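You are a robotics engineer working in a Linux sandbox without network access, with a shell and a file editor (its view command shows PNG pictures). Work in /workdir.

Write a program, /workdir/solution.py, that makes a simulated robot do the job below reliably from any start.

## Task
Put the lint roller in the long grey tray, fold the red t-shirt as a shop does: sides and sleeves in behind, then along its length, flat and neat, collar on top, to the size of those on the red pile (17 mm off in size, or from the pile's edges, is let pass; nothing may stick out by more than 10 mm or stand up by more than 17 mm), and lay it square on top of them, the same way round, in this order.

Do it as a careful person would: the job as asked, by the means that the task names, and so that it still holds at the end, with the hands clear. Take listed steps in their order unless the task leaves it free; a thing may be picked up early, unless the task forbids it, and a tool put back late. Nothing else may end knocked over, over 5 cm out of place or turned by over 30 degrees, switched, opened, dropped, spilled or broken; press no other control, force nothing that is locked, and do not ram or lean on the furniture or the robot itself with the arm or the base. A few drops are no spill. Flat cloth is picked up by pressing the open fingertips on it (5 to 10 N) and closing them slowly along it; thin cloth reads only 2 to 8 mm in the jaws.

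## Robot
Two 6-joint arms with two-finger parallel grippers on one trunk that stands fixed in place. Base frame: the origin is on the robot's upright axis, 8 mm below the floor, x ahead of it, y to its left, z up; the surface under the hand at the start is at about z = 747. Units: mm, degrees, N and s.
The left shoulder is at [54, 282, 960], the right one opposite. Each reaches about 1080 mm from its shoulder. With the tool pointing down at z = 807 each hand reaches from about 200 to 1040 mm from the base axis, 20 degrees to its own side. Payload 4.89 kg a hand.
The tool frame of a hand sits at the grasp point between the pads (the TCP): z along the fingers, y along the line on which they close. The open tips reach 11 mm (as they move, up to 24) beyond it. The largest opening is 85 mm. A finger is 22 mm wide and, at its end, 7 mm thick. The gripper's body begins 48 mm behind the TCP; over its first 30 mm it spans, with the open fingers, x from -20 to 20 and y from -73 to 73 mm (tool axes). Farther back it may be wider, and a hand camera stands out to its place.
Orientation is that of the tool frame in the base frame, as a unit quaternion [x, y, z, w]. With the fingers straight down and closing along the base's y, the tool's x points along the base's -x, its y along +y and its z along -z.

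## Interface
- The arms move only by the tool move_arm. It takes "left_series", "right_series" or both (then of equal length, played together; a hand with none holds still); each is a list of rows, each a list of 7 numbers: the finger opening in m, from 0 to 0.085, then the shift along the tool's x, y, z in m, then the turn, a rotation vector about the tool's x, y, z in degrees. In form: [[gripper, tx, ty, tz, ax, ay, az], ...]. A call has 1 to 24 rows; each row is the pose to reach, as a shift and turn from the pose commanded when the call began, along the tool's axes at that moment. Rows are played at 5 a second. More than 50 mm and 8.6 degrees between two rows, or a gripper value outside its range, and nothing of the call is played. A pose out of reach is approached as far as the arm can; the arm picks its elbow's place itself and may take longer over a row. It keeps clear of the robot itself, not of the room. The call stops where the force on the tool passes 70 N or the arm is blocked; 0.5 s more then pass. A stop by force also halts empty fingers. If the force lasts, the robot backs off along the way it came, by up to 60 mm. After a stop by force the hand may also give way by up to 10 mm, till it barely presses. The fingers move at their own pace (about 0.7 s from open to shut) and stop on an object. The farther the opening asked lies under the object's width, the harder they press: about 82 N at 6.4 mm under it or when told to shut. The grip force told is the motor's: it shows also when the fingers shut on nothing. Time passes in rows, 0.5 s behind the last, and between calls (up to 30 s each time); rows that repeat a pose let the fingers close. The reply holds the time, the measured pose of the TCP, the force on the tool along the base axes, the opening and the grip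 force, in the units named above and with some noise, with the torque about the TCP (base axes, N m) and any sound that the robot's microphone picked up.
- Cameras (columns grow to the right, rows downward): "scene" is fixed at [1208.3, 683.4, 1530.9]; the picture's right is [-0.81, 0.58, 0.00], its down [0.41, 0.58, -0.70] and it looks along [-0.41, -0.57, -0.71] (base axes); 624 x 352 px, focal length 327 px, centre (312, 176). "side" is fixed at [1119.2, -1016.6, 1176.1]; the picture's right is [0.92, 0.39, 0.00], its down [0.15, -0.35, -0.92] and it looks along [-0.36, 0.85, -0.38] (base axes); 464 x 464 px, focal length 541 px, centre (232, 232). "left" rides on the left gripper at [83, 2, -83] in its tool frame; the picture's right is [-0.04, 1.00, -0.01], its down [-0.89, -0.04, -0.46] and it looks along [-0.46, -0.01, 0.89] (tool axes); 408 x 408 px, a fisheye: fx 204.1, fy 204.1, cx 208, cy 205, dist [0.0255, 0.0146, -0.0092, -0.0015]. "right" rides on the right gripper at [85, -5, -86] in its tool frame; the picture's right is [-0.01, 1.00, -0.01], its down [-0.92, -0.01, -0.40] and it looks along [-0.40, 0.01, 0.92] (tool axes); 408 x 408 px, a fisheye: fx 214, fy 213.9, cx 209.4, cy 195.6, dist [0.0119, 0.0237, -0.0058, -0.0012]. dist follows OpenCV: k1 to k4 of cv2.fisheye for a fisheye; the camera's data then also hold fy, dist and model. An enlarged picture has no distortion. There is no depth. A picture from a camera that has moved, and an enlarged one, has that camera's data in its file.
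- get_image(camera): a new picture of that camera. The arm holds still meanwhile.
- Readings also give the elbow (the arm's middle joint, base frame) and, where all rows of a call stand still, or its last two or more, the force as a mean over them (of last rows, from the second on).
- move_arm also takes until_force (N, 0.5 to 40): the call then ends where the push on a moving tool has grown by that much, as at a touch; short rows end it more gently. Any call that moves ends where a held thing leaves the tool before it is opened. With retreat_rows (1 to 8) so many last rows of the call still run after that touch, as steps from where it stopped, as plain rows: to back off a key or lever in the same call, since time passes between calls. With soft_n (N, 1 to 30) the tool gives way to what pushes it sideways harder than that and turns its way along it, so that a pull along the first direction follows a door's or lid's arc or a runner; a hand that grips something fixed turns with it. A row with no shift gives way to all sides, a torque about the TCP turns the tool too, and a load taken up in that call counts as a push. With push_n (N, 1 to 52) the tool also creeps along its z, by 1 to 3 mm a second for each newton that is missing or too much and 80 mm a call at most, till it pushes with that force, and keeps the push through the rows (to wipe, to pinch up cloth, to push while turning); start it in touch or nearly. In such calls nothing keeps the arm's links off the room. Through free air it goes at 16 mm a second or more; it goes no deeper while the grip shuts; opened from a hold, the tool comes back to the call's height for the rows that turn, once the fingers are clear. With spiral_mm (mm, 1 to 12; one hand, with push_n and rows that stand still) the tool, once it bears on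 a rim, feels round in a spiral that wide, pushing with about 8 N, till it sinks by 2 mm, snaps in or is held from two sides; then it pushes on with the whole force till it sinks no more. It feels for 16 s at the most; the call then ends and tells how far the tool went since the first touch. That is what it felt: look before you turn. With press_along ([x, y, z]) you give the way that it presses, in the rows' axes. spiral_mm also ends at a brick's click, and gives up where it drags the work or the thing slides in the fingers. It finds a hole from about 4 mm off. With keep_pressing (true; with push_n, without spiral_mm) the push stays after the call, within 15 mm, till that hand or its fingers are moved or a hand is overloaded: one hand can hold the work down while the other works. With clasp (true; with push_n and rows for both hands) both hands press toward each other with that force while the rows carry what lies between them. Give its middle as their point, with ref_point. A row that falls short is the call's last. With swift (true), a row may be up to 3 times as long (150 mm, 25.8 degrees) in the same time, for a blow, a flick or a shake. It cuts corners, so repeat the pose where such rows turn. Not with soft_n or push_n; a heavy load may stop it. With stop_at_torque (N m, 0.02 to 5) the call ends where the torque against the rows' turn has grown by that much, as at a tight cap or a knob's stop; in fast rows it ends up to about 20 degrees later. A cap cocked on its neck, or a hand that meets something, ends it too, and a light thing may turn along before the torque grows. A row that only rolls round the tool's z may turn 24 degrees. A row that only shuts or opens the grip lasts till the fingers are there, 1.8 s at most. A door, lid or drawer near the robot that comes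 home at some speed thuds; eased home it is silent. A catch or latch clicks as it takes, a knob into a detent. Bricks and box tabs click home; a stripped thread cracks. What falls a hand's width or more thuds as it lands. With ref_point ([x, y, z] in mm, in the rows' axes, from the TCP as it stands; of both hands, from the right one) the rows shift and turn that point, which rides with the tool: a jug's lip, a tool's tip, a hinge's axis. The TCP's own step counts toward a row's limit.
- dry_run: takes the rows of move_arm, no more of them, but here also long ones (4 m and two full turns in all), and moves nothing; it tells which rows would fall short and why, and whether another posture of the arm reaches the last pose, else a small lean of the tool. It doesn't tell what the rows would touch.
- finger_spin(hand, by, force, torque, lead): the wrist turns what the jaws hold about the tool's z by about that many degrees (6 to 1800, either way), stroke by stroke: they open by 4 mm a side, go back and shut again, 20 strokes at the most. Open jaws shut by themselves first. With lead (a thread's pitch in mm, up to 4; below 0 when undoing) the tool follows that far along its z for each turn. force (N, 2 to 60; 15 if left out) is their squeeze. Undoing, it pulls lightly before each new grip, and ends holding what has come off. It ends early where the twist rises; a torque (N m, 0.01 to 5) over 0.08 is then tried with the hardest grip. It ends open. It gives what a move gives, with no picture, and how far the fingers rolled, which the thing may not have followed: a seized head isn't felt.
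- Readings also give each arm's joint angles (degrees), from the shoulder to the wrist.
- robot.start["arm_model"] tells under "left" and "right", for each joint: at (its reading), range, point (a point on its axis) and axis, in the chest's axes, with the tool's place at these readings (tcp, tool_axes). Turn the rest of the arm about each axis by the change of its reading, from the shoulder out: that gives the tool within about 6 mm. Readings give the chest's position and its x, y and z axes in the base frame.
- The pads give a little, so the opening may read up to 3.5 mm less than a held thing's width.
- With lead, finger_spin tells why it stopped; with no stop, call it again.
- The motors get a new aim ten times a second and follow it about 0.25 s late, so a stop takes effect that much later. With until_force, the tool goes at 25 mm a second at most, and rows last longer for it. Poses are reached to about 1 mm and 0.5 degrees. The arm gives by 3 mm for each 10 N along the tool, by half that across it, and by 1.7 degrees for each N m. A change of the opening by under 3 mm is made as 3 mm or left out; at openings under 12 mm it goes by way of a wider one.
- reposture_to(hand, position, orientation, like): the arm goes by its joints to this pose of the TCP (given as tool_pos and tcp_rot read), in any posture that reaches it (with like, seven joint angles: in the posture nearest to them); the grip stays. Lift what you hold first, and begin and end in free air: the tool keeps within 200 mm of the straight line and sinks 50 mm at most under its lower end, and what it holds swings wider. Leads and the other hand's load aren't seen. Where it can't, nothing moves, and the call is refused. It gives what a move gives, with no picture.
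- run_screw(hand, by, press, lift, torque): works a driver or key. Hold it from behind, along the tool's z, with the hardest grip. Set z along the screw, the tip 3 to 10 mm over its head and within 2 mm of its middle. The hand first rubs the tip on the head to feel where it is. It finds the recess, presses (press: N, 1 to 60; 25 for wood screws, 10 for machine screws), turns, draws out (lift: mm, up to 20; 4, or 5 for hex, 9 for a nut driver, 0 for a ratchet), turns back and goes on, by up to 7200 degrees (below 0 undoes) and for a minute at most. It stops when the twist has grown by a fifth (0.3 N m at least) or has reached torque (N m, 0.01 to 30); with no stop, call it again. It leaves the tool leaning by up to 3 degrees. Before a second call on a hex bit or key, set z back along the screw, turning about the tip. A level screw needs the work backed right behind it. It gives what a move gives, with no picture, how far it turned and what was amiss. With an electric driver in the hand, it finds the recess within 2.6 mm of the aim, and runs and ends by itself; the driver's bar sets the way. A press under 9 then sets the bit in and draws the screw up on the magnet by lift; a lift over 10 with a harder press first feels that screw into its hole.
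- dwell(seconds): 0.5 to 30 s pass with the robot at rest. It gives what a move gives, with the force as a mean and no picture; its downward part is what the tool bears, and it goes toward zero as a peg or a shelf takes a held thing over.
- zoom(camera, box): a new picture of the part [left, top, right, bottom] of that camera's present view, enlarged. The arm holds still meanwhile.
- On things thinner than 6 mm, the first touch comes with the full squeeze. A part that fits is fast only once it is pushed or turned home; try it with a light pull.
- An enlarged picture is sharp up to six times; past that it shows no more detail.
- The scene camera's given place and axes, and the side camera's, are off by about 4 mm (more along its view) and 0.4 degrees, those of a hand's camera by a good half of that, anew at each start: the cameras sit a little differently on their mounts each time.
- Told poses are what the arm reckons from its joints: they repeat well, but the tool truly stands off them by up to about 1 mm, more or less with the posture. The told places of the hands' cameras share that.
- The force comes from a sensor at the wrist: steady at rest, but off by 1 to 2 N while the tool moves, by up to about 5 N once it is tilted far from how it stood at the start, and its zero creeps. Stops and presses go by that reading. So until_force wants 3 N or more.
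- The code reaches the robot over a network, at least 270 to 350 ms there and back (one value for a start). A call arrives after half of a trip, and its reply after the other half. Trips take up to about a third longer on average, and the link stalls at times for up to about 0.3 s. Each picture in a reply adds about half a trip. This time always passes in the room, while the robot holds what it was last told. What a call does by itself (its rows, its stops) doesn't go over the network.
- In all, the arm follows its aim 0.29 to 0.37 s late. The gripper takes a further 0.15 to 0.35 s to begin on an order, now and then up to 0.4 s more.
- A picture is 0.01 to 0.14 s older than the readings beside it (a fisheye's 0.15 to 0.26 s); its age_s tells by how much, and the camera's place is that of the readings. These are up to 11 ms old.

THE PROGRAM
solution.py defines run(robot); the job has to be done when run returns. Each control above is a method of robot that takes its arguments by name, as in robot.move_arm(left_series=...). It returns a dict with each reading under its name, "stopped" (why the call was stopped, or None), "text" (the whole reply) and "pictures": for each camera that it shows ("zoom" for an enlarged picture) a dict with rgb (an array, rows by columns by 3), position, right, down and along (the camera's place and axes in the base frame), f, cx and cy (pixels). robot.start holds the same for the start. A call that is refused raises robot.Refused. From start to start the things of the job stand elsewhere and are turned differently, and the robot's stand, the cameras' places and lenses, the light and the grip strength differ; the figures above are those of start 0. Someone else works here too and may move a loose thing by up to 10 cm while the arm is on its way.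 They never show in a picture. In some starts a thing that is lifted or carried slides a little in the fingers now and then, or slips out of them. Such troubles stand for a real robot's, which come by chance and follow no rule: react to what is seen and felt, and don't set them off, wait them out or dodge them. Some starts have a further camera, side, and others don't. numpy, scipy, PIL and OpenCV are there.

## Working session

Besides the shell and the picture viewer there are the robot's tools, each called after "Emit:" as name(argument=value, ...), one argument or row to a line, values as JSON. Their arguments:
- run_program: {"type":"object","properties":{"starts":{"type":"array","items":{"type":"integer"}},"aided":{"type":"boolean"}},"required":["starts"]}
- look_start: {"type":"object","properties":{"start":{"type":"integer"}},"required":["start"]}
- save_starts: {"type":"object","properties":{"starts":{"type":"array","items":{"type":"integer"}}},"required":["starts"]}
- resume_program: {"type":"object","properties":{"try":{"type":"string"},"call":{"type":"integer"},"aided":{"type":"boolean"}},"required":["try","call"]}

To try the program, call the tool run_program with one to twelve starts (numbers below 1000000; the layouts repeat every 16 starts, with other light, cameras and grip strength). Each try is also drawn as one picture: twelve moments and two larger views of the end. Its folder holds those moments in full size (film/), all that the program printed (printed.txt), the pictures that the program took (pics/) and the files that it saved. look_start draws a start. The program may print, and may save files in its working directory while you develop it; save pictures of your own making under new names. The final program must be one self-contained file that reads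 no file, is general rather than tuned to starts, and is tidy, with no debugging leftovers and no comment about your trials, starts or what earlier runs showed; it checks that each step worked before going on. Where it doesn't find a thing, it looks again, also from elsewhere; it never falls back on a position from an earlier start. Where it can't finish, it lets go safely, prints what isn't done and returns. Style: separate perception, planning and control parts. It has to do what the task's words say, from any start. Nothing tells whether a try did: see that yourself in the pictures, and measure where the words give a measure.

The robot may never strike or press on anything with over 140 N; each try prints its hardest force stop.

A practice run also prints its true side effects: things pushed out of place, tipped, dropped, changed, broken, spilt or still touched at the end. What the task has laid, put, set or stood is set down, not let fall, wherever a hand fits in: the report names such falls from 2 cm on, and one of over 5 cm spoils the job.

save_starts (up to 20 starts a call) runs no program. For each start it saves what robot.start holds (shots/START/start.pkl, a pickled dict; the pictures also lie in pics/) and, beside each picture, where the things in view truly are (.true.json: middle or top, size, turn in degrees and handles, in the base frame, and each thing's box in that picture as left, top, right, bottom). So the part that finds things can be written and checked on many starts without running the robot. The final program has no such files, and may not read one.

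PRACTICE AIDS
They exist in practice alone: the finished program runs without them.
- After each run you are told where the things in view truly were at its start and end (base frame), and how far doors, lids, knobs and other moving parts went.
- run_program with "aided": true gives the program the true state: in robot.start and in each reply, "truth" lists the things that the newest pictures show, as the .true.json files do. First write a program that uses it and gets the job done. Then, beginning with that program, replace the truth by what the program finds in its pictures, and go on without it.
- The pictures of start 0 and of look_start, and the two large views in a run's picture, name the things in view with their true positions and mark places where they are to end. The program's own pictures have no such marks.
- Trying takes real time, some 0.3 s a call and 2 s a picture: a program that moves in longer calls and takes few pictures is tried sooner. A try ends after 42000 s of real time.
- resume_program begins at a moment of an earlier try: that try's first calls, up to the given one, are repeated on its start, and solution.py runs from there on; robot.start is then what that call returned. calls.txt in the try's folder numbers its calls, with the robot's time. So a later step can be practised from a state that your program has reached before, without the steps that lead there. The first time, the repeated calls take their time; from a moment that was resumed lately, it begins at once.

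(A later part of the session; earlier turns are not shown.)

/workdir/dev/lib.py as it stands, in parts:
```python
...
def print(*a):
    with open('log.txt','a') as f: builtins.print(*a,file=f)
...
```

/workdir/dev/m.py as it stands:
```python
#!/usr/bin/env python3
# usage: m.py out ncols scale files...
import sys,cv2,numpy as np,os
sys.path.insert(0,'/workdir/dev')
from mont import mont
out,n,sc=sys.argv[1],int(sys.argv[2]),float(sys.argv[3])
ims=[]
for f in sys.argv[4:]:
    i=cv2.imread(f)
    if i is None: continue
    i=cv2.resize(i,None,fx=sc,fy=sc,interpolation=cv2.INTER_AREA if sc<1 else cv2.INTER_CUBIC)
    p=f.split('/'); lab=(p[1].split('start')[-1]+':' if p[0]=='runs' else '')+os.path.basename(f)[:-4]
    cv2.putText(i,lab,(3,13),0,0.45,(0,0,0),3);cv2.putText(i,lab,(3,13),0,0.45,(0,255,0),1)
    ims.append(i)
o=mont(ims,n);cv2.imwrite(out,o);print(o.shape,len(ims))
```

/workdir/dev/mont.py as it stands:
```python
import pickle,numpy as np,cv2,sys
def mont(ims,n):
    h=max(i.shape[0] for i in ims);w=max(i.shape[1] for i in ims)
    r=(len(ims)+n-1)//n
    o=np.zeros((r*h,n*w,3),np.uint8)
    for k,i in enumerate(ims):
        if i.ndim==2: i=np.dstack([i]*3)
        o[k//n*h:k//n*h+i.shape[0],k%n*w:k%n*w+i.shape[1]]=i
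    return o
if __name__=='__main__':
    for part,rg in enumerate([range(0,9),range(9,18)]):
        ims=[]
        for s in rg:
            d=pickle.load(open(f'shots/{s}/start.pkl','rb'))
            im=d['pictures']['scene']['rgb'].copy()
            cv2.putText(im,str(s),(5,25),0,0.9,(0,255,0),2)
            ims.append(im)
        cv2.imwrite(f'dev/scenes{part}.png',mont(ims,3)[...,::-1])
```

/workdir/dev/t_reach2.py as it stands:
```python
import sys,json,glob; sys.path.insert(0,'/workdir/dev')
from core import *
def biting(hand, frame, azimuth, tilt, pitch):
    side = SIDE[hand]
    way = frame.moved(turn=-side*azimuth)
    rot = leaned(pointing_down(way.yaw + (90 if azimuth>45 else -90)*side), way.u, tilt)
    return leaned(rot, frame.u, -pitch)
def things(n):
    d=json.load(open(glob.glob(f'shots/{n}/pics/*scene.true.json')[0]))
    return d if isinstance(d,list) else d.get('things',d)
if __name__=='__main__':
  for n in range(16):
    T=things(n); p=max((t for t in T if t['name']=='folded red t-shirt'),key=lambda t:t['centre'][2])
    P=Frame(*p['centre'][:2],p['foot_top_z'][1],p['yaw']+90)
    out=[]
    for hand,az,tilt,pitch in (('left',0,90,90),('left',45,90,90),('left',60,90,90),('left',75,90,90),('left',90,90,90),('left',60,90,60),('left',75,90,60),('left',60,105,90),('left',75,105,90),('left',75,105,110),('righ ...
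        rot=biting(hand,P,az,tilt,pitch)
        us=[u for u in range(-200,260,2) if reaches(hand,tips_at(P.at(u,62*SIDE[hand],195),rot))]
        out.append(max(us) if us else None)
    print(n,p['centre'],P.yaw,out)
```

```bash
cd /workdir; python3 dev/m.py dev/a.png 6 0.9 runs/016_*/t*_strip.png; python3 dev/m.py dev/b.png 6 1 runs/016_*/t*_folded.png runs/016_*/t*_stack.png
```

```text
(972, 1620, 3) 12
(1160, 1740, 3) 21
```

View /workdir/dev/a.png

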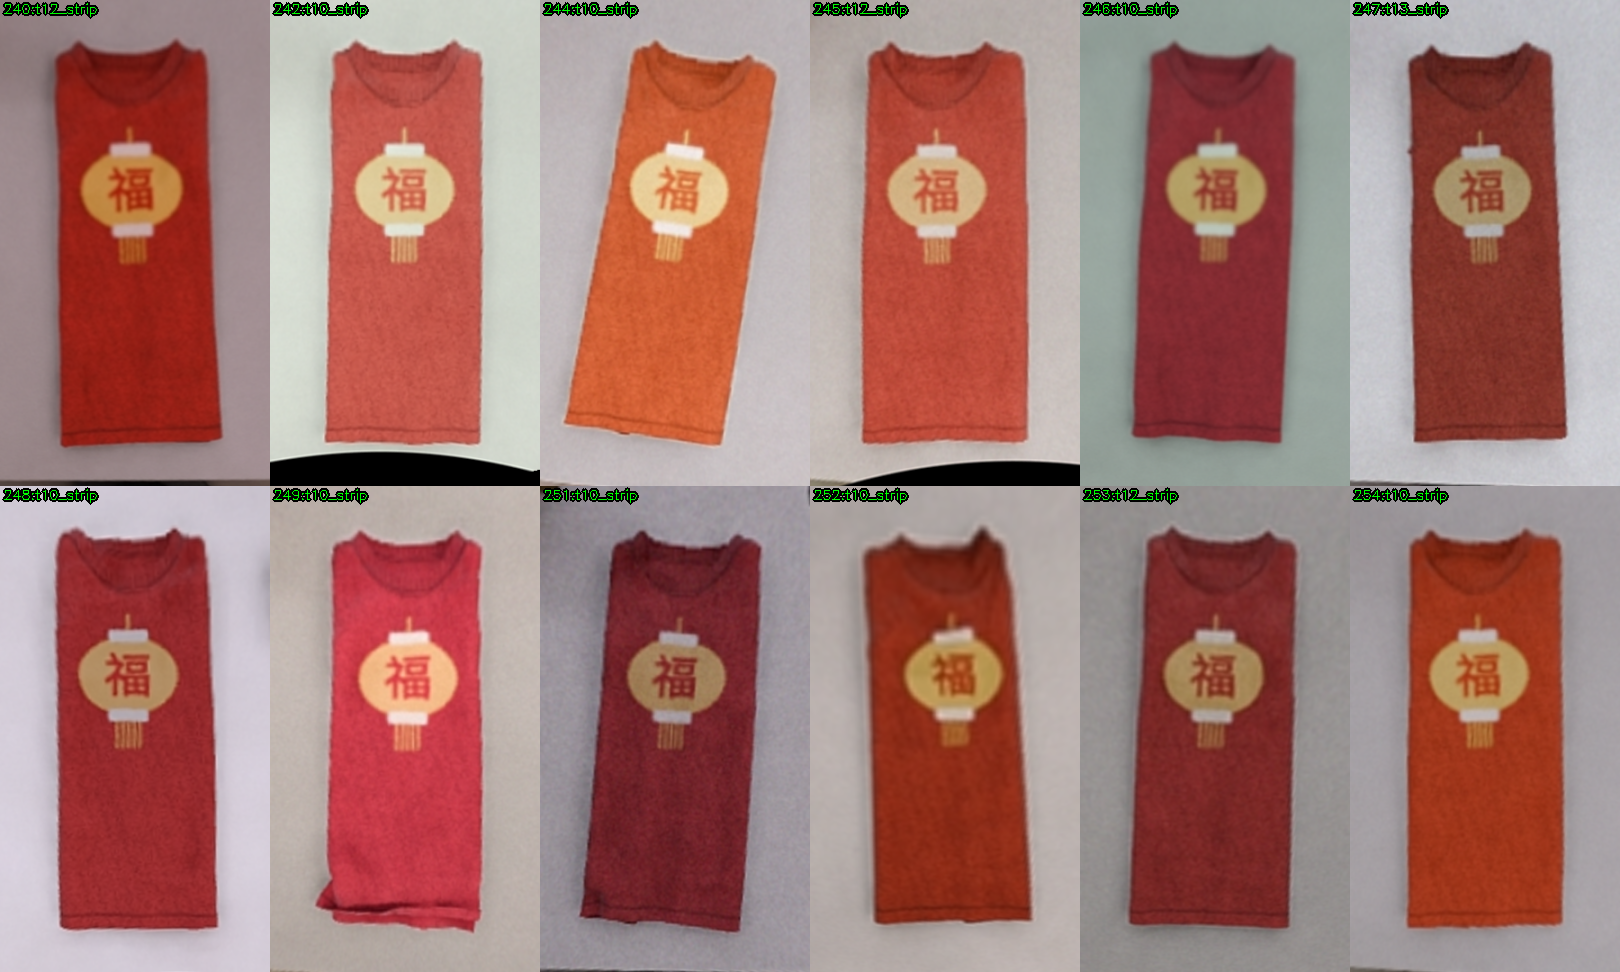

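View /workdir/dev/b.png

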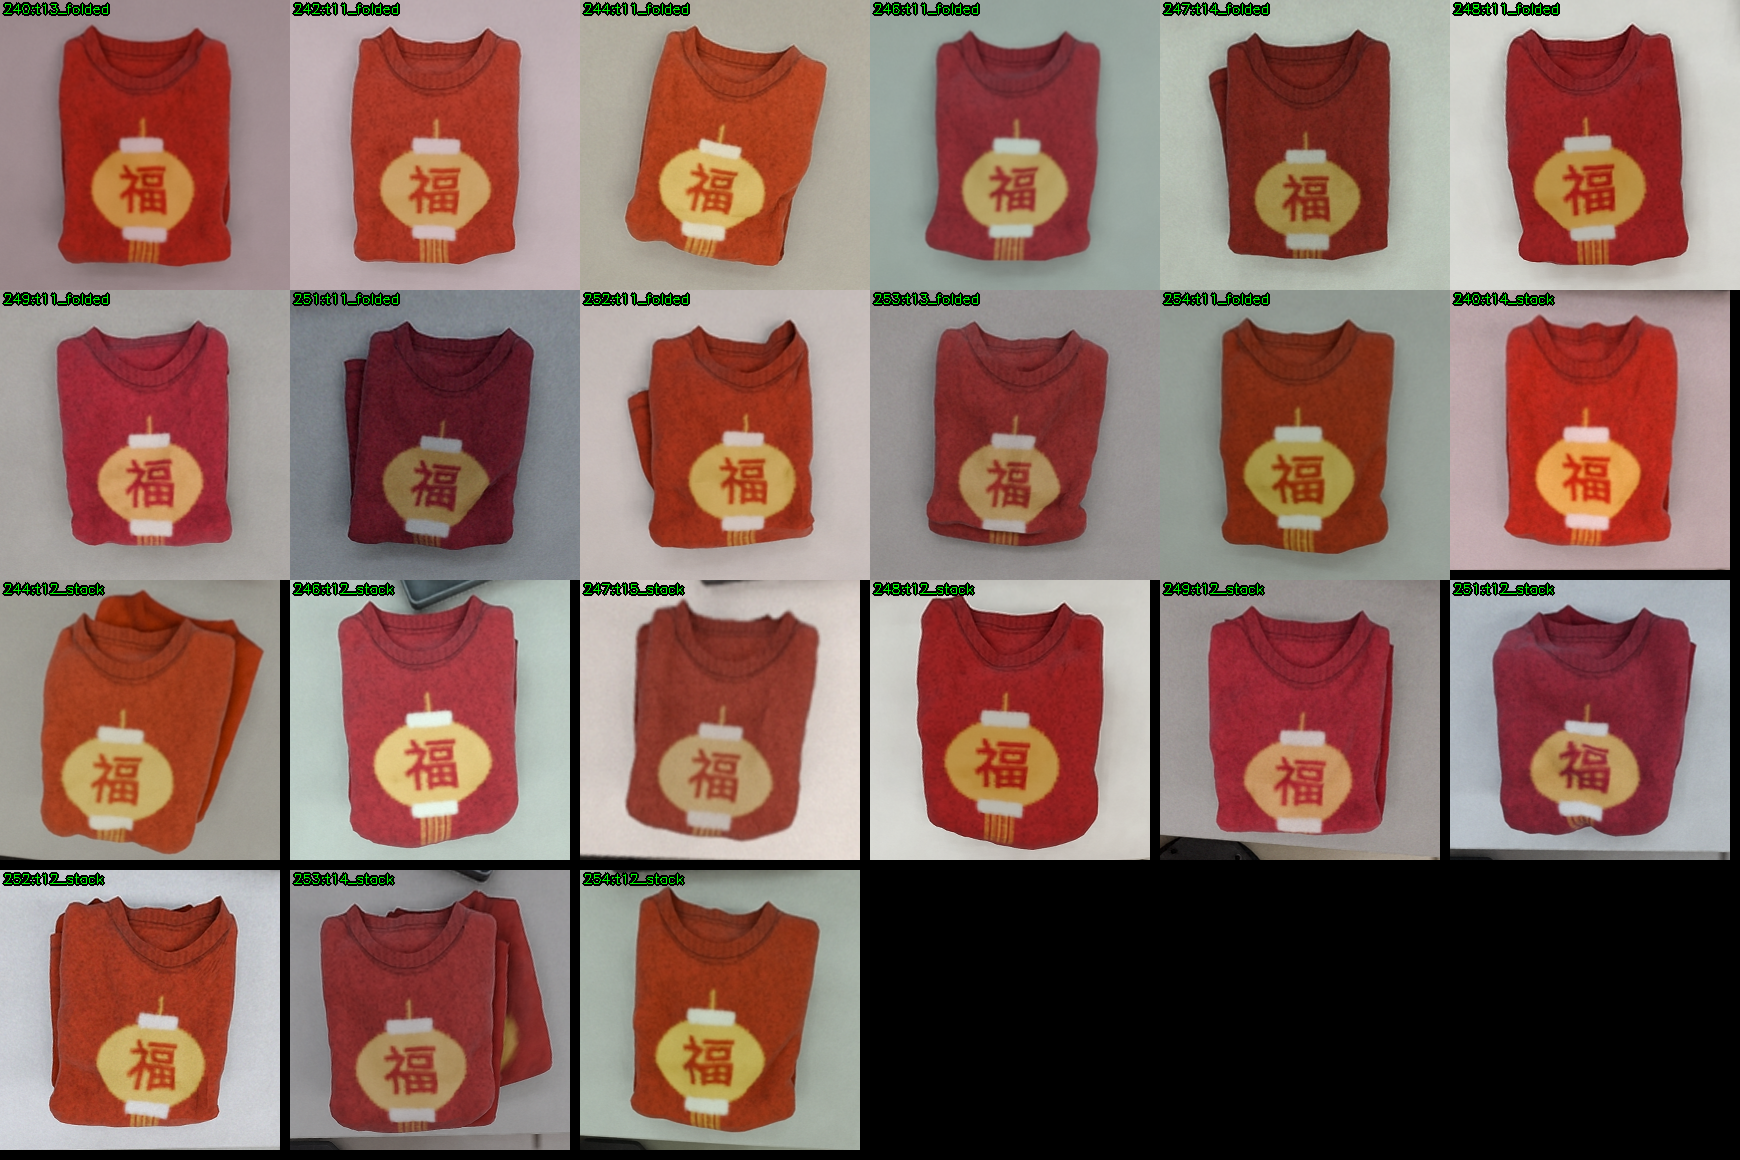

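```bash
cd /workdir; grep -n -i -B2 -A30 "^def sweep" dev/core_011.py | head -90; grep -n "SWEEP\|^[A-Z_]* = " dev/core_011.py | head -40
```

```text
441-
442-
443:def sweep(hand, pinch, strip, u, side, lead, lean):
444-    """One hand's pinch, lift, way out and way back for the side folds."""
445-    def pose(frame, along, across, height, tilt):
446-        rot = leaned(leaned(pointing_down(frame.yaw), frame.u, lean), -side * frame.v, tilt)
447-        return leaning_to_reach(hand, frame.at(along, side * across, height), rot, -SIDE[hand] * frame.v,
448-                                20 if height > 100 else 0)
449-
450-    start = resting_at(pinch.at(), pose(pinch, 0, 0, 55, 0).rot, 30)
451-    lift = [pose(pinch, 0, -5, 40, 0), pose(pinch, 0, -20, 150, 0), pose(strip, u, 55, 310, 0)]
452-    out = [pose(strip, u, *step) for step in SWEEP_OUT]
453-    back = [pose(strip, u, across + lead, height, tilt) for across, height, tilt in SWEEP_BACK]
454-    return start, lift + out[:1], out[1:], back
455-
456-
457-def plan_side_folds(shirt, pile):
458-    """The strip's frame and each hand's sweep, chosen so that the hands have to lean the least."""
459-    side, pinches = pinch_points(shirt)
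460-    hem = shirt.frame.moved(-CUT_MIDDLE)
461-    ends = ((*pinches[0], 0), (*pinches[1], SHOULDER_LEAD))
462-    least_y = pile.frame.y + pile.width / 2 + PILE_CLEARANCE
463-    strips = [hem.moved(abs(turn), shift, turn) for shift in range(-120, 181, 20) for turn in (-7, 0, 7)]
464-    strips = sorted((strip for strip in strips if strip.at(200)[1] > least_y),
465-                    key=lambda strip: abs(strip.at(200)[1] - 40) + 4 * abs(strip.yaw - pile.frame.yaw))
466-    for leans in ((0, 26), (8, 30), (14, 34), (20, 38), (24, 42)):
467-        for strip, far in itertools.product(strips[:16], SIDE):
468-            try:
469-                return strip, {hand: sweep(hand, pinch, strip, u, side, lead, lean)
470-                               for hand, (pinch, u, lead), lean in zip((OTHER[far], far), ends, leans)}
471-            except Trouble:
472-                continue
473-    raise Trouble('the shirt lies out of reach')
14:SIDE = {'left': 1, 'right': -1}
15:OTHER = {'left': 'right', 'right': 'left'}
16:UP = np.array([0.0, 0.0, 1.0])
97:CUT = np.array([(0, 0), (0, 166), (263, 167), (250, 205), (339, 262), (402, 160), (437, 70), (450, 54),
99:CUT_MIDDLE = 233
100:HANDLE_SHARE = 0.54     # of the lint roller's length
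323:ARM_BASE = {hand: np.array([60.0, 420.0 * side, 960.0]) for hand, side in SIDE.items()}
325:OPEN = 85.0
326:CAMERA_OFFSET = 82      # the hand's camera sits this far beside and behind the TCP
327:HANDLE_GRIP = 36        # the handle is held this far from the roller's middle
328:CARRY_HEIGHT = 44       # of the roller's underside
329:PILE_CLEARANCE = 215    # from the pile's edge to the middle of the folding place
334:SWEEP_OUT = ((175, 370, 0), (115, 345, 0), (15, 290, 0), (-85, 225, 0), (-135, 185, 0))
335:SWEEP_BACK = ((-111, 162, 0), (-76, 144, 0), (-11, 124, 0), (29, 92, 8), (59, 52, 17), (73, 10, 25))
336:SHOULDER_LEAD = 12
339:WAIST_PINCH = (205, 58)
340:FOLD_UP = ((235, 45, 0), (300, 130, 8), (355, 197, 15), (380, 205, 15))
341:FOLD_DOWN = ((305, 192, 15), (240, 165, 15), (175, 105, 15), (143, 48, 22), (130, 15, 30))
342:WAIST_LEAN = 10
346:LANDING = ((45, 95, 10, 45), (35, 55, 10, 45), (14, 28, 5, 50), (0, 14, 0, 55))
452:    out = [pose(strip, u, *step) for step in SWEEP_OUT]
453:    back = [pose(strip, u, across + lead, height, tilt) for across, height, tilt in SWEEP_BACK]
```

```bash
cd /workdir; cat > dev/skew.py <<'E'
import sys,glob,re,ast,numpy as np
for b in sys.argv[1:]:
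  S=[]
  for d in sorted(glob.glob(f'runs/{b}_*')):
    rec={};var=''
    for l in open(d+'/log.txt'):
        l=l.strip().replace(', ',',')
        if l.startswith('VAR'): var=l[4:]
        if m:=re.match(r'(strip|folded shirt|up|pinched|END) own (\S+) neck (\S+) mid (\S+) top (\d+) corn (\S+)',l):
            own=ast.literal_eval(m[2]); n=ast.literal_eval(m[3])
            rec.setdefault(m[1],((own[0][1]+own[1][1])/2,n[1]))
    if 'strip' not in rec or 'folded shirt' not in rec: continue
    s=np.array(rec['strip']); o=[]
    for k in ('pinched','up','folded shirt','END'):
        if k in rec: x=np.array(rec[k])-s; o.append(f'{k[:4]} hem{x[0]:+.0f} neck{x[1]:+.0f} d{x[0]-x[1]:+.0f}')
    x=np.array(rec['folded shirt'])-s; S.append(x[0]-x[1])
    print(d[5:],var,'strip',s,' | '.join(o))
  print(b,'mean %.1f sd %.1f'%(np.mean(S),np.std(S)))
E
python3 dev/skew.py 011 013 014 015 016
```

```text
011_start224  strip [-5. 17.] fold hem-22 neck+14 d-36 | END hem-2 neck+20 d-22
011_start225  strip [3. 8.] fold hem-14 neck-2 d-12 | END hem-6 neck+13 d-20
011_start227  strip [-0.5  8. ] fold hem+4 neck+1 d+4 | END hem+8 neck+1 d+7
011_start228  strip [-0.5  8. ] fold hem+0 neck+1 d-1 | END hem+4 neck-1 d+4
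011_start229  strip [-2.5  9. ] fold hem-6 neck-2 d-4 | END hem+108 neck+12 d+96
011_start234  strip [ -1.5 -10. ] fold hem+10 neck-5 d+14 | END hem+20 neck+5 d+15
011_start239  strip [-1.  3.] fold hem-16 neck+2 d-18
011 mean -7.6 sd 15.3
013_start240 (32,50,55) strip [-0.5 -3. ] fold hem+4 neck-8 d+12 | END hem-4 neck-7 d+4
013_start242 (32,50,55) strip [ 7. -1.] fold hem+12 neck-2 d+14 | END hem+10 neck-7 d+16
013_start245 (26,38,45) strip [-10.   6.] fold hem+10 neck+3 d+6 | END hem+4 neck+2 d+2
013_start247 (20,50,40) strip [-1.  5.] fold hem+1 neck+0 d+1 | END hem-5 neck-2 d-3
013_start248 (26,50,45) strip [-6.  6.] fold hem-4 neck-1 d-2 | END hem+6 neck+3 d+2
013_start253 (34,54,45) strip [13. -3.] fold hem+4 neck+1 d+2 | END hem+3 neck-4 d+7
013_start254 (20,25,45) strip [1. 9.] fold hem+6 neck-5 d+12 | END hem+6 neck-1 d+8
013 mean 6.6 sd 6.0
014_start240 ('neg',0) strip [-1.5  3. ] fold hem+0 neck+3 d-3
014_start242 ('std',-25) strip [5.5 0. ] fold hem-4 neck+6 d-10
014_start245 ('std',0) strip [-10.5   4. ] fold hem+17 neck-6 d+23
014_start247 corner strip [0.5 3. ] fold hem+5 neck-1 d+6 | END hem+7 neck+1 d+6
014_start248 corner strip [-5.5  7. ] fold hem-5 neck+0 d-5 | END hem-10 neck+2 d-12
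014_start252 ('neg',-20) strip [11. -3.] fold hem-6 neck-3 d-3
014_start253 ('neg',-35) strip [ 9. -2.] fold hem+5 neck-11 d+16
014_start254 corner strip [-5.  9.] fold hem+14 neck-1 d+15 | END hem+1 neck-3 d+4
014 mean 4.9 sd 11.1
015_start240 (1,75,0,60,30) strip [-3.5  2. ] up hem+4 neck+1 d+4 | fold hem+4 neck+0 d+4 | END hem+4 neck+2 d+2
015_start242 (1,75,5,30,30) strip [-2.  3.] up hem+2 neck-4 d+6 | fold hem+0 neck-2 d+2
015_start244 (1,75,5,60,30) strip [-1.5  6. ] up hem-8 neck-6 d-2 | fold hem-3 neck+7 d-10
015_start245 (1,75,0,30,70) strip [-9.  8.] up hem+10 neck+11 d-0 | fold hem+3 neck+5 d-2
015_start246 (1,75,0,60,70) strip [1. 0.] up hem+2 neck-6 d+8 | fold hem+6 neck-2 d+8 | END hem+8 neck+3 d+6
015_start247 (0,75,5,30,30) strip [-6.  9.] up hem+20 neck-7 d+28 | fold hem+26 neck-2 d+28 | END hem+17 neck+2 d+15
015_start248 (1,50,5,60,30) strip [-6.  9.] up hem+4 neck+2 d+2 | fold hem+5 neck-1 d+6 | END hem+13 neck-5 d+18
015_start249 (0,75,5,30,70) strip [12.  2.] up hem+1 neck+1 d+0 | fold hem-2 neck-3 d+1
015_start251 (1,50,5,30,30) strip [7. 0.] up hem+14 neck+4 d+10 | fold hem+8 neck-12 d+20 | END hem+2 neck-13 d+16
015_start252 (0,75,5,60,70) strip [-7.5 15. ] up hem-2 neck+6 d-8 | fold hem+10 neck+10 d-0 | END hem+15 neck+15 d+0
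015_start253 (1,75,5,60,70) strip [-1.5  3. ] up hem+6 neck-1 d+6 | fold hem+2 neck+3 d-0 | END hem+8 neck+6 d+2
015_start254 (1,50,5,30,70) strip [-0.5  8. ] up hem-2 neck-8 d+6 | fold hem+1 neck-7 d+8 | END hem+8 neck-12 d+20
015 mean 5.4 sd 9.8
016_start240 (34,0,'F') strip [-2.5  2. ] up hem+7 neck-2 d+9 | fold hem+1 neck-3 d+4 | END hem+1 neck+2 d-1
016_start242 (34,12,'F') strip [-0.5  1. ] up hem+2 neck-3 d+4 | fold hem+8 neck-6 d+14
016_start244 (34,0,'S') strip [-2.  6.] up hem+3 neck-7 d+10 | fold hem+5 neck+0 d+5 | END hem+22 neck+41 d-19
016_start246 (44,15,'S') strip [1.5 1. ] up hem-7 neck-7 d+0 | fold hem-6 neck+0 d-6 | END hem+12 neck+12 d+0
016_start247 (34,0,'S') strip [-0.5  3. ] up hem+5 neck-4 d+9 | fold hem+10 neck-9 d+19 | END hem+6 neck-12 d+18
016_start248 (44,15,'S') strip [-7.  9.] up hem+6 neck+8 d-2 | fold hem-8 neck-3 d-5 | END hem+0 neck+0 d+0
016_start249 (34,0,'F') strip [16.  3.] up hem-6 neck+3 d-8 | fold hem-15 neck-5 d-10 | END hem-10 neck+3 d-12
016_start251 (34,12,'S') strip [ 4. -1.] up hem+14 neck-17 d+32 | fold hem+12 neck-15 d+26 | END hem+4 neck+23 d-20
016_start252 (44,15,'F') strip [  4. -14.] up hem+6 neck-9 d+15 | fold hem+6 neck-18 d+24 | END hem+3 neck-8 d+11
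016_start253 (34,12,'S') strip [-2.5  2. ] up hem+8 neck-11 d+20 | fold hem+14 neck+0 d+14 | END hem+20 neck+16 d+4
016_start254 (34,12,'F') strip [ 1. 11.] up hem+0 neck-10 d+10 | fold hem+12 neck+0 d+12 | END hem+9 neck-5 d+14
016 mean 8.9 sd 11.7
```

```bash
cd /workdir; cp dev/core.py dev/core_016.py; cp solution.py dev/exp_016.py; grep -h " pile \[" runs/01[1-6]_*/log.txt | awk '{print $5,$6,$7,$8,$9,$10}' | sort -u | awk 'NR%4==0' | head -40; grep -h "folded shirt \[" runs/016_*/log.txt | cut -c1-100; cat runs/016_start240/log.txt | cut -c1-260; tail -22 runs/016_start240/moves.txt | cut -c1-220
```

```text
[557.1, -438.9, 735.8, -0.8] 220 180
[557.3, -439.1, 735.9, -0.9] 220 180
[579.8, -357.3, 752.0, -1.5] 211 173
[581.0, -357.0, 738.0, -1.4] 220 180
[586.2, -413.8, 735.4, -9.2] 220 180
[586.3, -413.9, 735.5, -9.2] 220 180
[612.5, -331.3, 736.6, -1.5] 216 176
[614.1, -382.2, 730.3, -2.8] 219 179
[614.3, -382.2, 730.5, -2.7] 219 178
[614.4, -382.3, 730.3, -2.6] 219 178
[624.2, -375.9, 746.9, 0.3] 221 180
[624.8, -375.9, 746.9, 0.3] 221 180
[628.0, -387.2, 749.8, -3.3] 218 178
[628.1, -387.5, 749.8, -3.1] 218 178
[638.9, -399.6, 744.6, -2.7] 218 177
[639.1, -399.7, 744.5, -2.6] 218 177
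[644.3, -344.5, 743.5, -3.6] 222 181
[644.5, -344.5, 743.5, -3.6] 222 181
[645.1, -310.2, 733.5, -1.1] 219 178
[645.2, -310.3, 733.7, -1.2] 219 178
[654.4, -474.9, 742.2, -7.4] 220 180
[654.7, -475.3, 742.3, -7.4] 220 180
[663.3, -307.8, 731.0, 9.5] 218 179
[673.4, -428.9, 747.4, -0.7] 217 177
[673.5, -428.9, 747.4, -0.8] 218 178
[675.1, -429.5, 747.5, -0.7] 214 175
[684.1, -412.0, 744.4, -2.4] 220 179
[684.5, -412.1, 744.4, -2.3] 221 179
[226] #100 rt934 folded shirt [763.4, 31.2, 747.3, 0.4] 235 167
[171] #78 rt994 folded shirt [721.3, 9.5, 735.8, -0.4] 232 164
[174] #80 rt1058 folded shirt [750.3, 0.4, 735.4, -13.2] 219 164
[173] #77 rt1053 folded shirt [751.4, 18.3, 733.7, -2.9] 226 159
[219] #104 rt1097 folded shirt [764.8, 17.4, 744.5, 3.2] 223 162
[175] #80 rt1090 folded shirt [778.1, -43.1, 744.4, 4.5] 237 170
[178] #78 rt928 folded shirt [746.5, 12.2, 738.0, 3.0] 218 165
[178] #79 rt898 folded shirt [782.6, 36.1, 742.3, -2.6] 220 174
[179] #81 rt901 folded shirt [752.0, 8.7, 743.5, 4.3] 217 169
[231] #100 rt1127 folded shirt [760.1, 21.4, 746.8, -6.1] 215 160
[174] #78 rt996 folded shirt [780.4, 59.9, 749.7, -0.6] 228 165
VAR (34, 0, 'F')
[13] #5 rt24 shirt [779.9, -28.8, 750.0, 1.6] true [781.0, -27.0, 750.0] None
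[18] #8 rt30 tray [903.6, -480.1, 750.0, -93.0] 254 92 true [903.0, -479.0, 760.0] -93.0
[24] #11 rt35 lint roller [895.8, 393.0, 750.0, -61.4] 226 27 true [896.0, 390.0, 771.0] -151.0
[50] #25 rt59 lint roller [658.7, 193.3, 747.3, 2.3] 226 26 true [663.0, 192.0, 771.0] -88.0
[95] #43 rt103 tray [904.1, -479.7, 747.3, -93.0] 258 92 true [903.0, -479.0, 760.0] -93.0
[100] #46 rt108 lint roller [656.6, 194.3, 747.3, 2.4] 226 27 true [661.0, 193.0, 771.0] -88.0
[137] #62 rt144 lint roller [905.5, -479.2, 747.3, -93.2] 225 30 true [903.0, -485.0, 774.0] 177.0
[140] #65 rt147 tray [904.6, -480.2, 747.3, -91.0] 264 92 true [903.0, -479.0, 760.0] -93.0
table felt 747.252390717173
[144] #68 rt152 pile [673.5, -428.8, 747.3, -0.9] 218 177 true [673.0, -428.0, 799.0] -92.0
[152] #73 rt162 pile [673.6, -428.8, 747.3, -0.7] 218 178 true [674.0, -428.0, 799.0] -92.0
[157] #75 rt166 shirt [781.9, -28.2, 747.3, 1.7] true [781.0, -27.0, 750.0] None
 pinch {'right': 2.8, 'left': 2.1}
[196] #89 rt463 strip [769.0, 30.4, 747.3, 1.5] 443 171
   widths [177, 177, 176, 174, 173, 173, 171, 171, 171, 170, 168, 167, 167, 166, 168, 169, 169] out 4
   strip own [[-221, 15, 2], [-219, -20, 2], [120, 75, 2], [117, -73, 6]] neck [210, 2, 2] mid [10, 0, 6] top 21 corn [[205, 81], [-217, 85], [-217, -91], [204, -81]]
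 pinch {'left': 7.7, 'right': 6.3}
   up own [[-13, 20, 4], [0, -11, 4], [-2, 20, 44], [14, -71, 79]] neck [40, 0, 0] mid [7, -1, 105] top 209 corn [[-19, 77], [-15, -77], [36, -78], [50, 78]]
 gaps [7.3, 6.3]
[226] #100 rt934 folded shirt [763.4, 31.2, 747.3, 0.4] 235 167
   widths [172, 165, 165, 166, 167, 168, 171, 170] out 3
   folded shirt own [[61, 14, 5], [66, -17, 6], [26, 17, 12], [21, -72, 14]] neck [108, -1, 2] mid [-17, -2, 14] top 44 corn [[106, 80], [-108, 77], [-108, -81], [103, -81]]
 bite [7.3, 5.6] [0.8, 0.1]
   hang own [[96, 1, 50], [108, -15, 54], [101, 4, 91], [138, -69, 125]] neck [153, 2, 49] mid [116, -2, 152] top 240 corn [[163, 68], [86, 77], [86, -81], [161, -72]]
 gaps [6.6, 5.6]
   down own [[81, -1, 9], [82, -6, 5], [46, 6, 10], [34, -69, 15]] neck [111, 2, 9] mid [-5, -1, 14] top 39 corn [[108, 79], [-94, 77], [-94, -79], [105, -81]]
[271] #121 rt1378 stack [675.1, -430.7, 747.3, -1.5] 226 166
   widths [165, 159, 160, 165, 167, 169, 170, 170] out 3
   stack own [[76, 2, 70], [76, -3, 66], [42, 8, 72], [30, -67, 76]] neck [107, 5, 70] mid [-12, -1, 75] top 94 corn [[103, 82], [-106, 81], [-106, -79], [101, -79]]
   END own [[81, 1, 7], [81, -4, 3], [47, 7, 9], [35, -68, 13]] neck [112, 4, 7] mid [-7, -2, 12] top 31 corn [[107, 82], [-102, 78], [-100, -82], [107, -79]]
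90 [202] rt467 l:[754.4, 70.2, 818.4] g75.2 F[0.4, 0.8, -0.4] r:[756.7, -13.4, 817.0] g75.2 F[-0.4, -0.8, -0.6]  
91 [203] rt482 l:[754.3, 73.0, 778.5] g75.2 F[0.8, 0.5, 0.3] r:[756.2, -11.6, 779.1] g75.2 F[-0.4, 0.0, -0.2]  
92 [205] rt502 l:[754.7, 72.2, 768.3] g75.6 F[1.0, 0.9, 4.0] r:[757.0, -11.4, 768.6] g75.6 F[-0.3, -0.2, 5.1]  
93 [212] rt676 l:[755.7, 71.7, 776.2] g7.7 F[-2.2, 0.8, 15.6] r:[757.4, -11.6, 777.1] g6.3 F[-3.1, 0.1, 17.8]  
94 [214] rt757 l:[921.3, 76.8, 952.0] g7.7 F[0.1, -0.2, 0.1] r:[923.4, -8.2, 951.0] g6.3 F[-0.3, 0.4, -1.2]  
96 [218] rt866 l:[667.3, 71.1, 784.4] g7.3 F[1.6, 0.4, 1.8] r:[669.7, -12.5, 784.6] g6.3 F[0.1, -0.3, 0.7]  
97 [221] rt922 l:[631.1, 90.6, 826.7] g30.1 F[1.9, -0.3, 0.0] r:[634.0, -34.8, 826.2] g30.4 F[0.8, 0.6, -0.3]  
98 [226] rt931 l:[827.7, 30.9, 1004.9] g84.7 F[0.2, 0.6, -0.6] r:[467.9, -538.3, 1038.4] g85.0 F[0.7, -0.1, -0.1]  
101 [228] rt935 l:[826.4, -4.3, 966.2] g84.7 F[0.1, 0.3, -0.7] r:[470.5, -540.8, 1037.3] g85.0 F[0.5, -0.2, -0.8]  
104 [231] rt939 l:[835.8, 70.9, 965.2] g84.7 F[0.0, 0.0, -0.7] r:[470.3, -540.0, 1037.0] g85.0 F[0.0, 0.1, -0.7]  
107 [237] rt944 l:[472.4, 541.2, 1039.0] g84.7 F[-0.2, -0.3, -1.1] r:[470.2, -539.8, 1037.3] g85.0 F[0.5, -0.3, -1.6]  
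108 [241] rt949 l:[639.4, 73.3, 833.9] g54.9 F[1.6, -0.2, 1.0] r:[636.6, -12.5, 832.2] g55.3 F[0.5, -0.4, 0.5]  
109 [244] rt967 l:[661.0, 74.9, 786.4] g54.9 F[1.9, 0.0, 0.4] r:[663.5, -12.7, 787.6] g55.3 F[-0.3, -0.2, -0.1]  
110 [247] rt1001 l:[664.9, 74.6, 786.7] g7.3 F[1.3, -0.2, 0.8] r:[665.7, -13.2, 786.6] g5.6 F[0.8, -0.4, 0.1]  
112 [250] rt1100 l:[783.9, 77.2, 1049.0] g7.3 F[1.9, -1.1, 0.0] r:[786.7, -14.4, 1047.3] g5.6 F[0.7, 0.1, 0.2]  
113 [254] rt1186 l:[756.9, -383.8, 1044.3] g7.3 F[2.3, -1.1, 1.1] r:[755.5, -476.7, 1043.4] g5.6 F[0.5, 1.2, 0.4]  
115 [258] rt1294 l:[580.1, -380.2, 839.9] g6.6 F[2.3, -1.0, 2.8] r:[578.6, -473.7, 839.7] g5.6 F[0.8, 0.7, 2.7]  
117 [261] rt1366 l:[548.1, -347.5, 878.9] g30.1 F[1.5, -0.8, 1.0] r:[544.9, -505.3, 877.8] g29.7 F[0.5, -0.4, -0.7]  
118 [267] rt1372 l:[473.5, 540.1, 1038.5] g85.0 F[0.1, 0.0, -1.1]  
119 [271] rt1376 l:[470.0, 539.7, 1037.6] g85.0 F[0.6, 0.4, -0.7] r:[732.3, -429.0, 1065.6] g85.0 F[0.1, 0.1, -0.4]  
122 [274] rt1380 l:[470.1, 540.7, 1036.3] g85.0 F[0.3, 0.2, -0.6] r:[745.0, -470.3, 1027.4] g85.0 F[0.0, -0.3, -1.2]  
125 [276] rt1382 l:[469.0, 539.9, 1037.5] g85.0 F[0.3, 0.3, -1.2] r:[745.9, -389.6, 1027.3] g85.0 F[0.2, -0.2, -1.2]  
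```

```bash
cd /workdir; python3 - <<'E'
import pickle,numpy as np
s=pickle.load(open('shots/0/start.pkl','rb'))
for h in ('left','right'):
    m=s['arm_model'][h]
    print(h,{k:v for k,v in m.items()} if isinstance(m,dict) else m)
print([k for k in s])
E
```

```text
left {'at': [2.51, 16.68, 0.0, 89.99, 106.7, 89.94, 2.63], 'range': [[-170.0, 170.0], [-95.0, 112.0], [0.0, 0.0], [2.0, 164.0], [-66.0, 273.0], [-170.0, 170.0], [-175.0, 175.0]], 'point': [[60.0, 420.0, 0.0], [54.0, 282.1, 0.0], [54.0, 282.1, 0.0], [181.6, 407.7, 407.1], [556.7, 391.3, 294.7], [551.2, 264.4, 294.7], [651.1, 259.9, 194.7]], 'axis': [[0.0, 0.0, -1.0], [0.0437, 0.999, 0.0], [0.0, 0.0, 0.0], [0.0437, 0.999, 0.0], [-0.0437, -0.999, 0.0], [0.999, -0.0437, 0.0005], [-0.0004, 0.0011, 1.0]], 'slides': [False, False, False, False, False, False, False], 'tcp': [651.2, 259.7, 52.7], 'tool_axes': [[-1.0, -0.0023, -0.0004], [-0.0023, 1.0, -0.0011], [0.0004, -0.0011, -1.0]]}
right {'at': [1.68, 5.98, 0.0, 104.43, 110.44, 89.98, 1.69], 'range': [[-170.0, 170.0], [-95.0, 112.0], [0.0, 0.0], [2.0, 164.0], [-66.0, 273.0], [-170.0, 170.0], [-175.0, 175.0]], 'point': [[60.0, -420.0, 0.0], [55.9, -282.1, 0.0], [55.9, -282.1, 0.0], [104.1, -411.7, 422.7], [471.3, -400.9, 285.9], [467.6, -274.0, 285.9], [567.6, -271.0, 186.0]], 'axis': [[0.0, 0.0, 1.0], [-0.0294, 0.9996, 0.0], [0.0, 0.0, 0.0], [-0.0294, 0.9996, 0.0], [0.0294, -0.9996, 0.0], [-0.9996, -0.0294, -0.0003], [0.0003, 0.0004, -1.0]], 'slides': [False, False, False, False, False, False, False], 'tcp': [567.6, -270.9, 43.9], 'tool_axes': [[-1.0, 0.0001, -0.0003], [0.0001, 1.0, 0.0004], [0.0003, 0.0004, -1.0]]}
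['stopped', 'text', 't', 'left_tool_pos', 'left_tcp_rot', 'left_ft_force', 'left_torque', 'left_finger_gap', 'left_grasp_force', 'left_joint angles', 'left_elbow', 'right_tool_pos', 'right_tcp_rot', 'right_ft_force', 'right_torque', 'right_finger_gap', 'right_grasp_force', 'right_joint angles', 'right_elbow', 'chest position', 'chest axes', 'pictures', 'arm_model']
```

```bash
cd /workdir; python3 dev/st.py 8 runs/016_start{240,249,252,254}/stereo_k.pkl runs/016_start{240,249,252,254}/stereo_p.pkl
```

```text
(no output)
```

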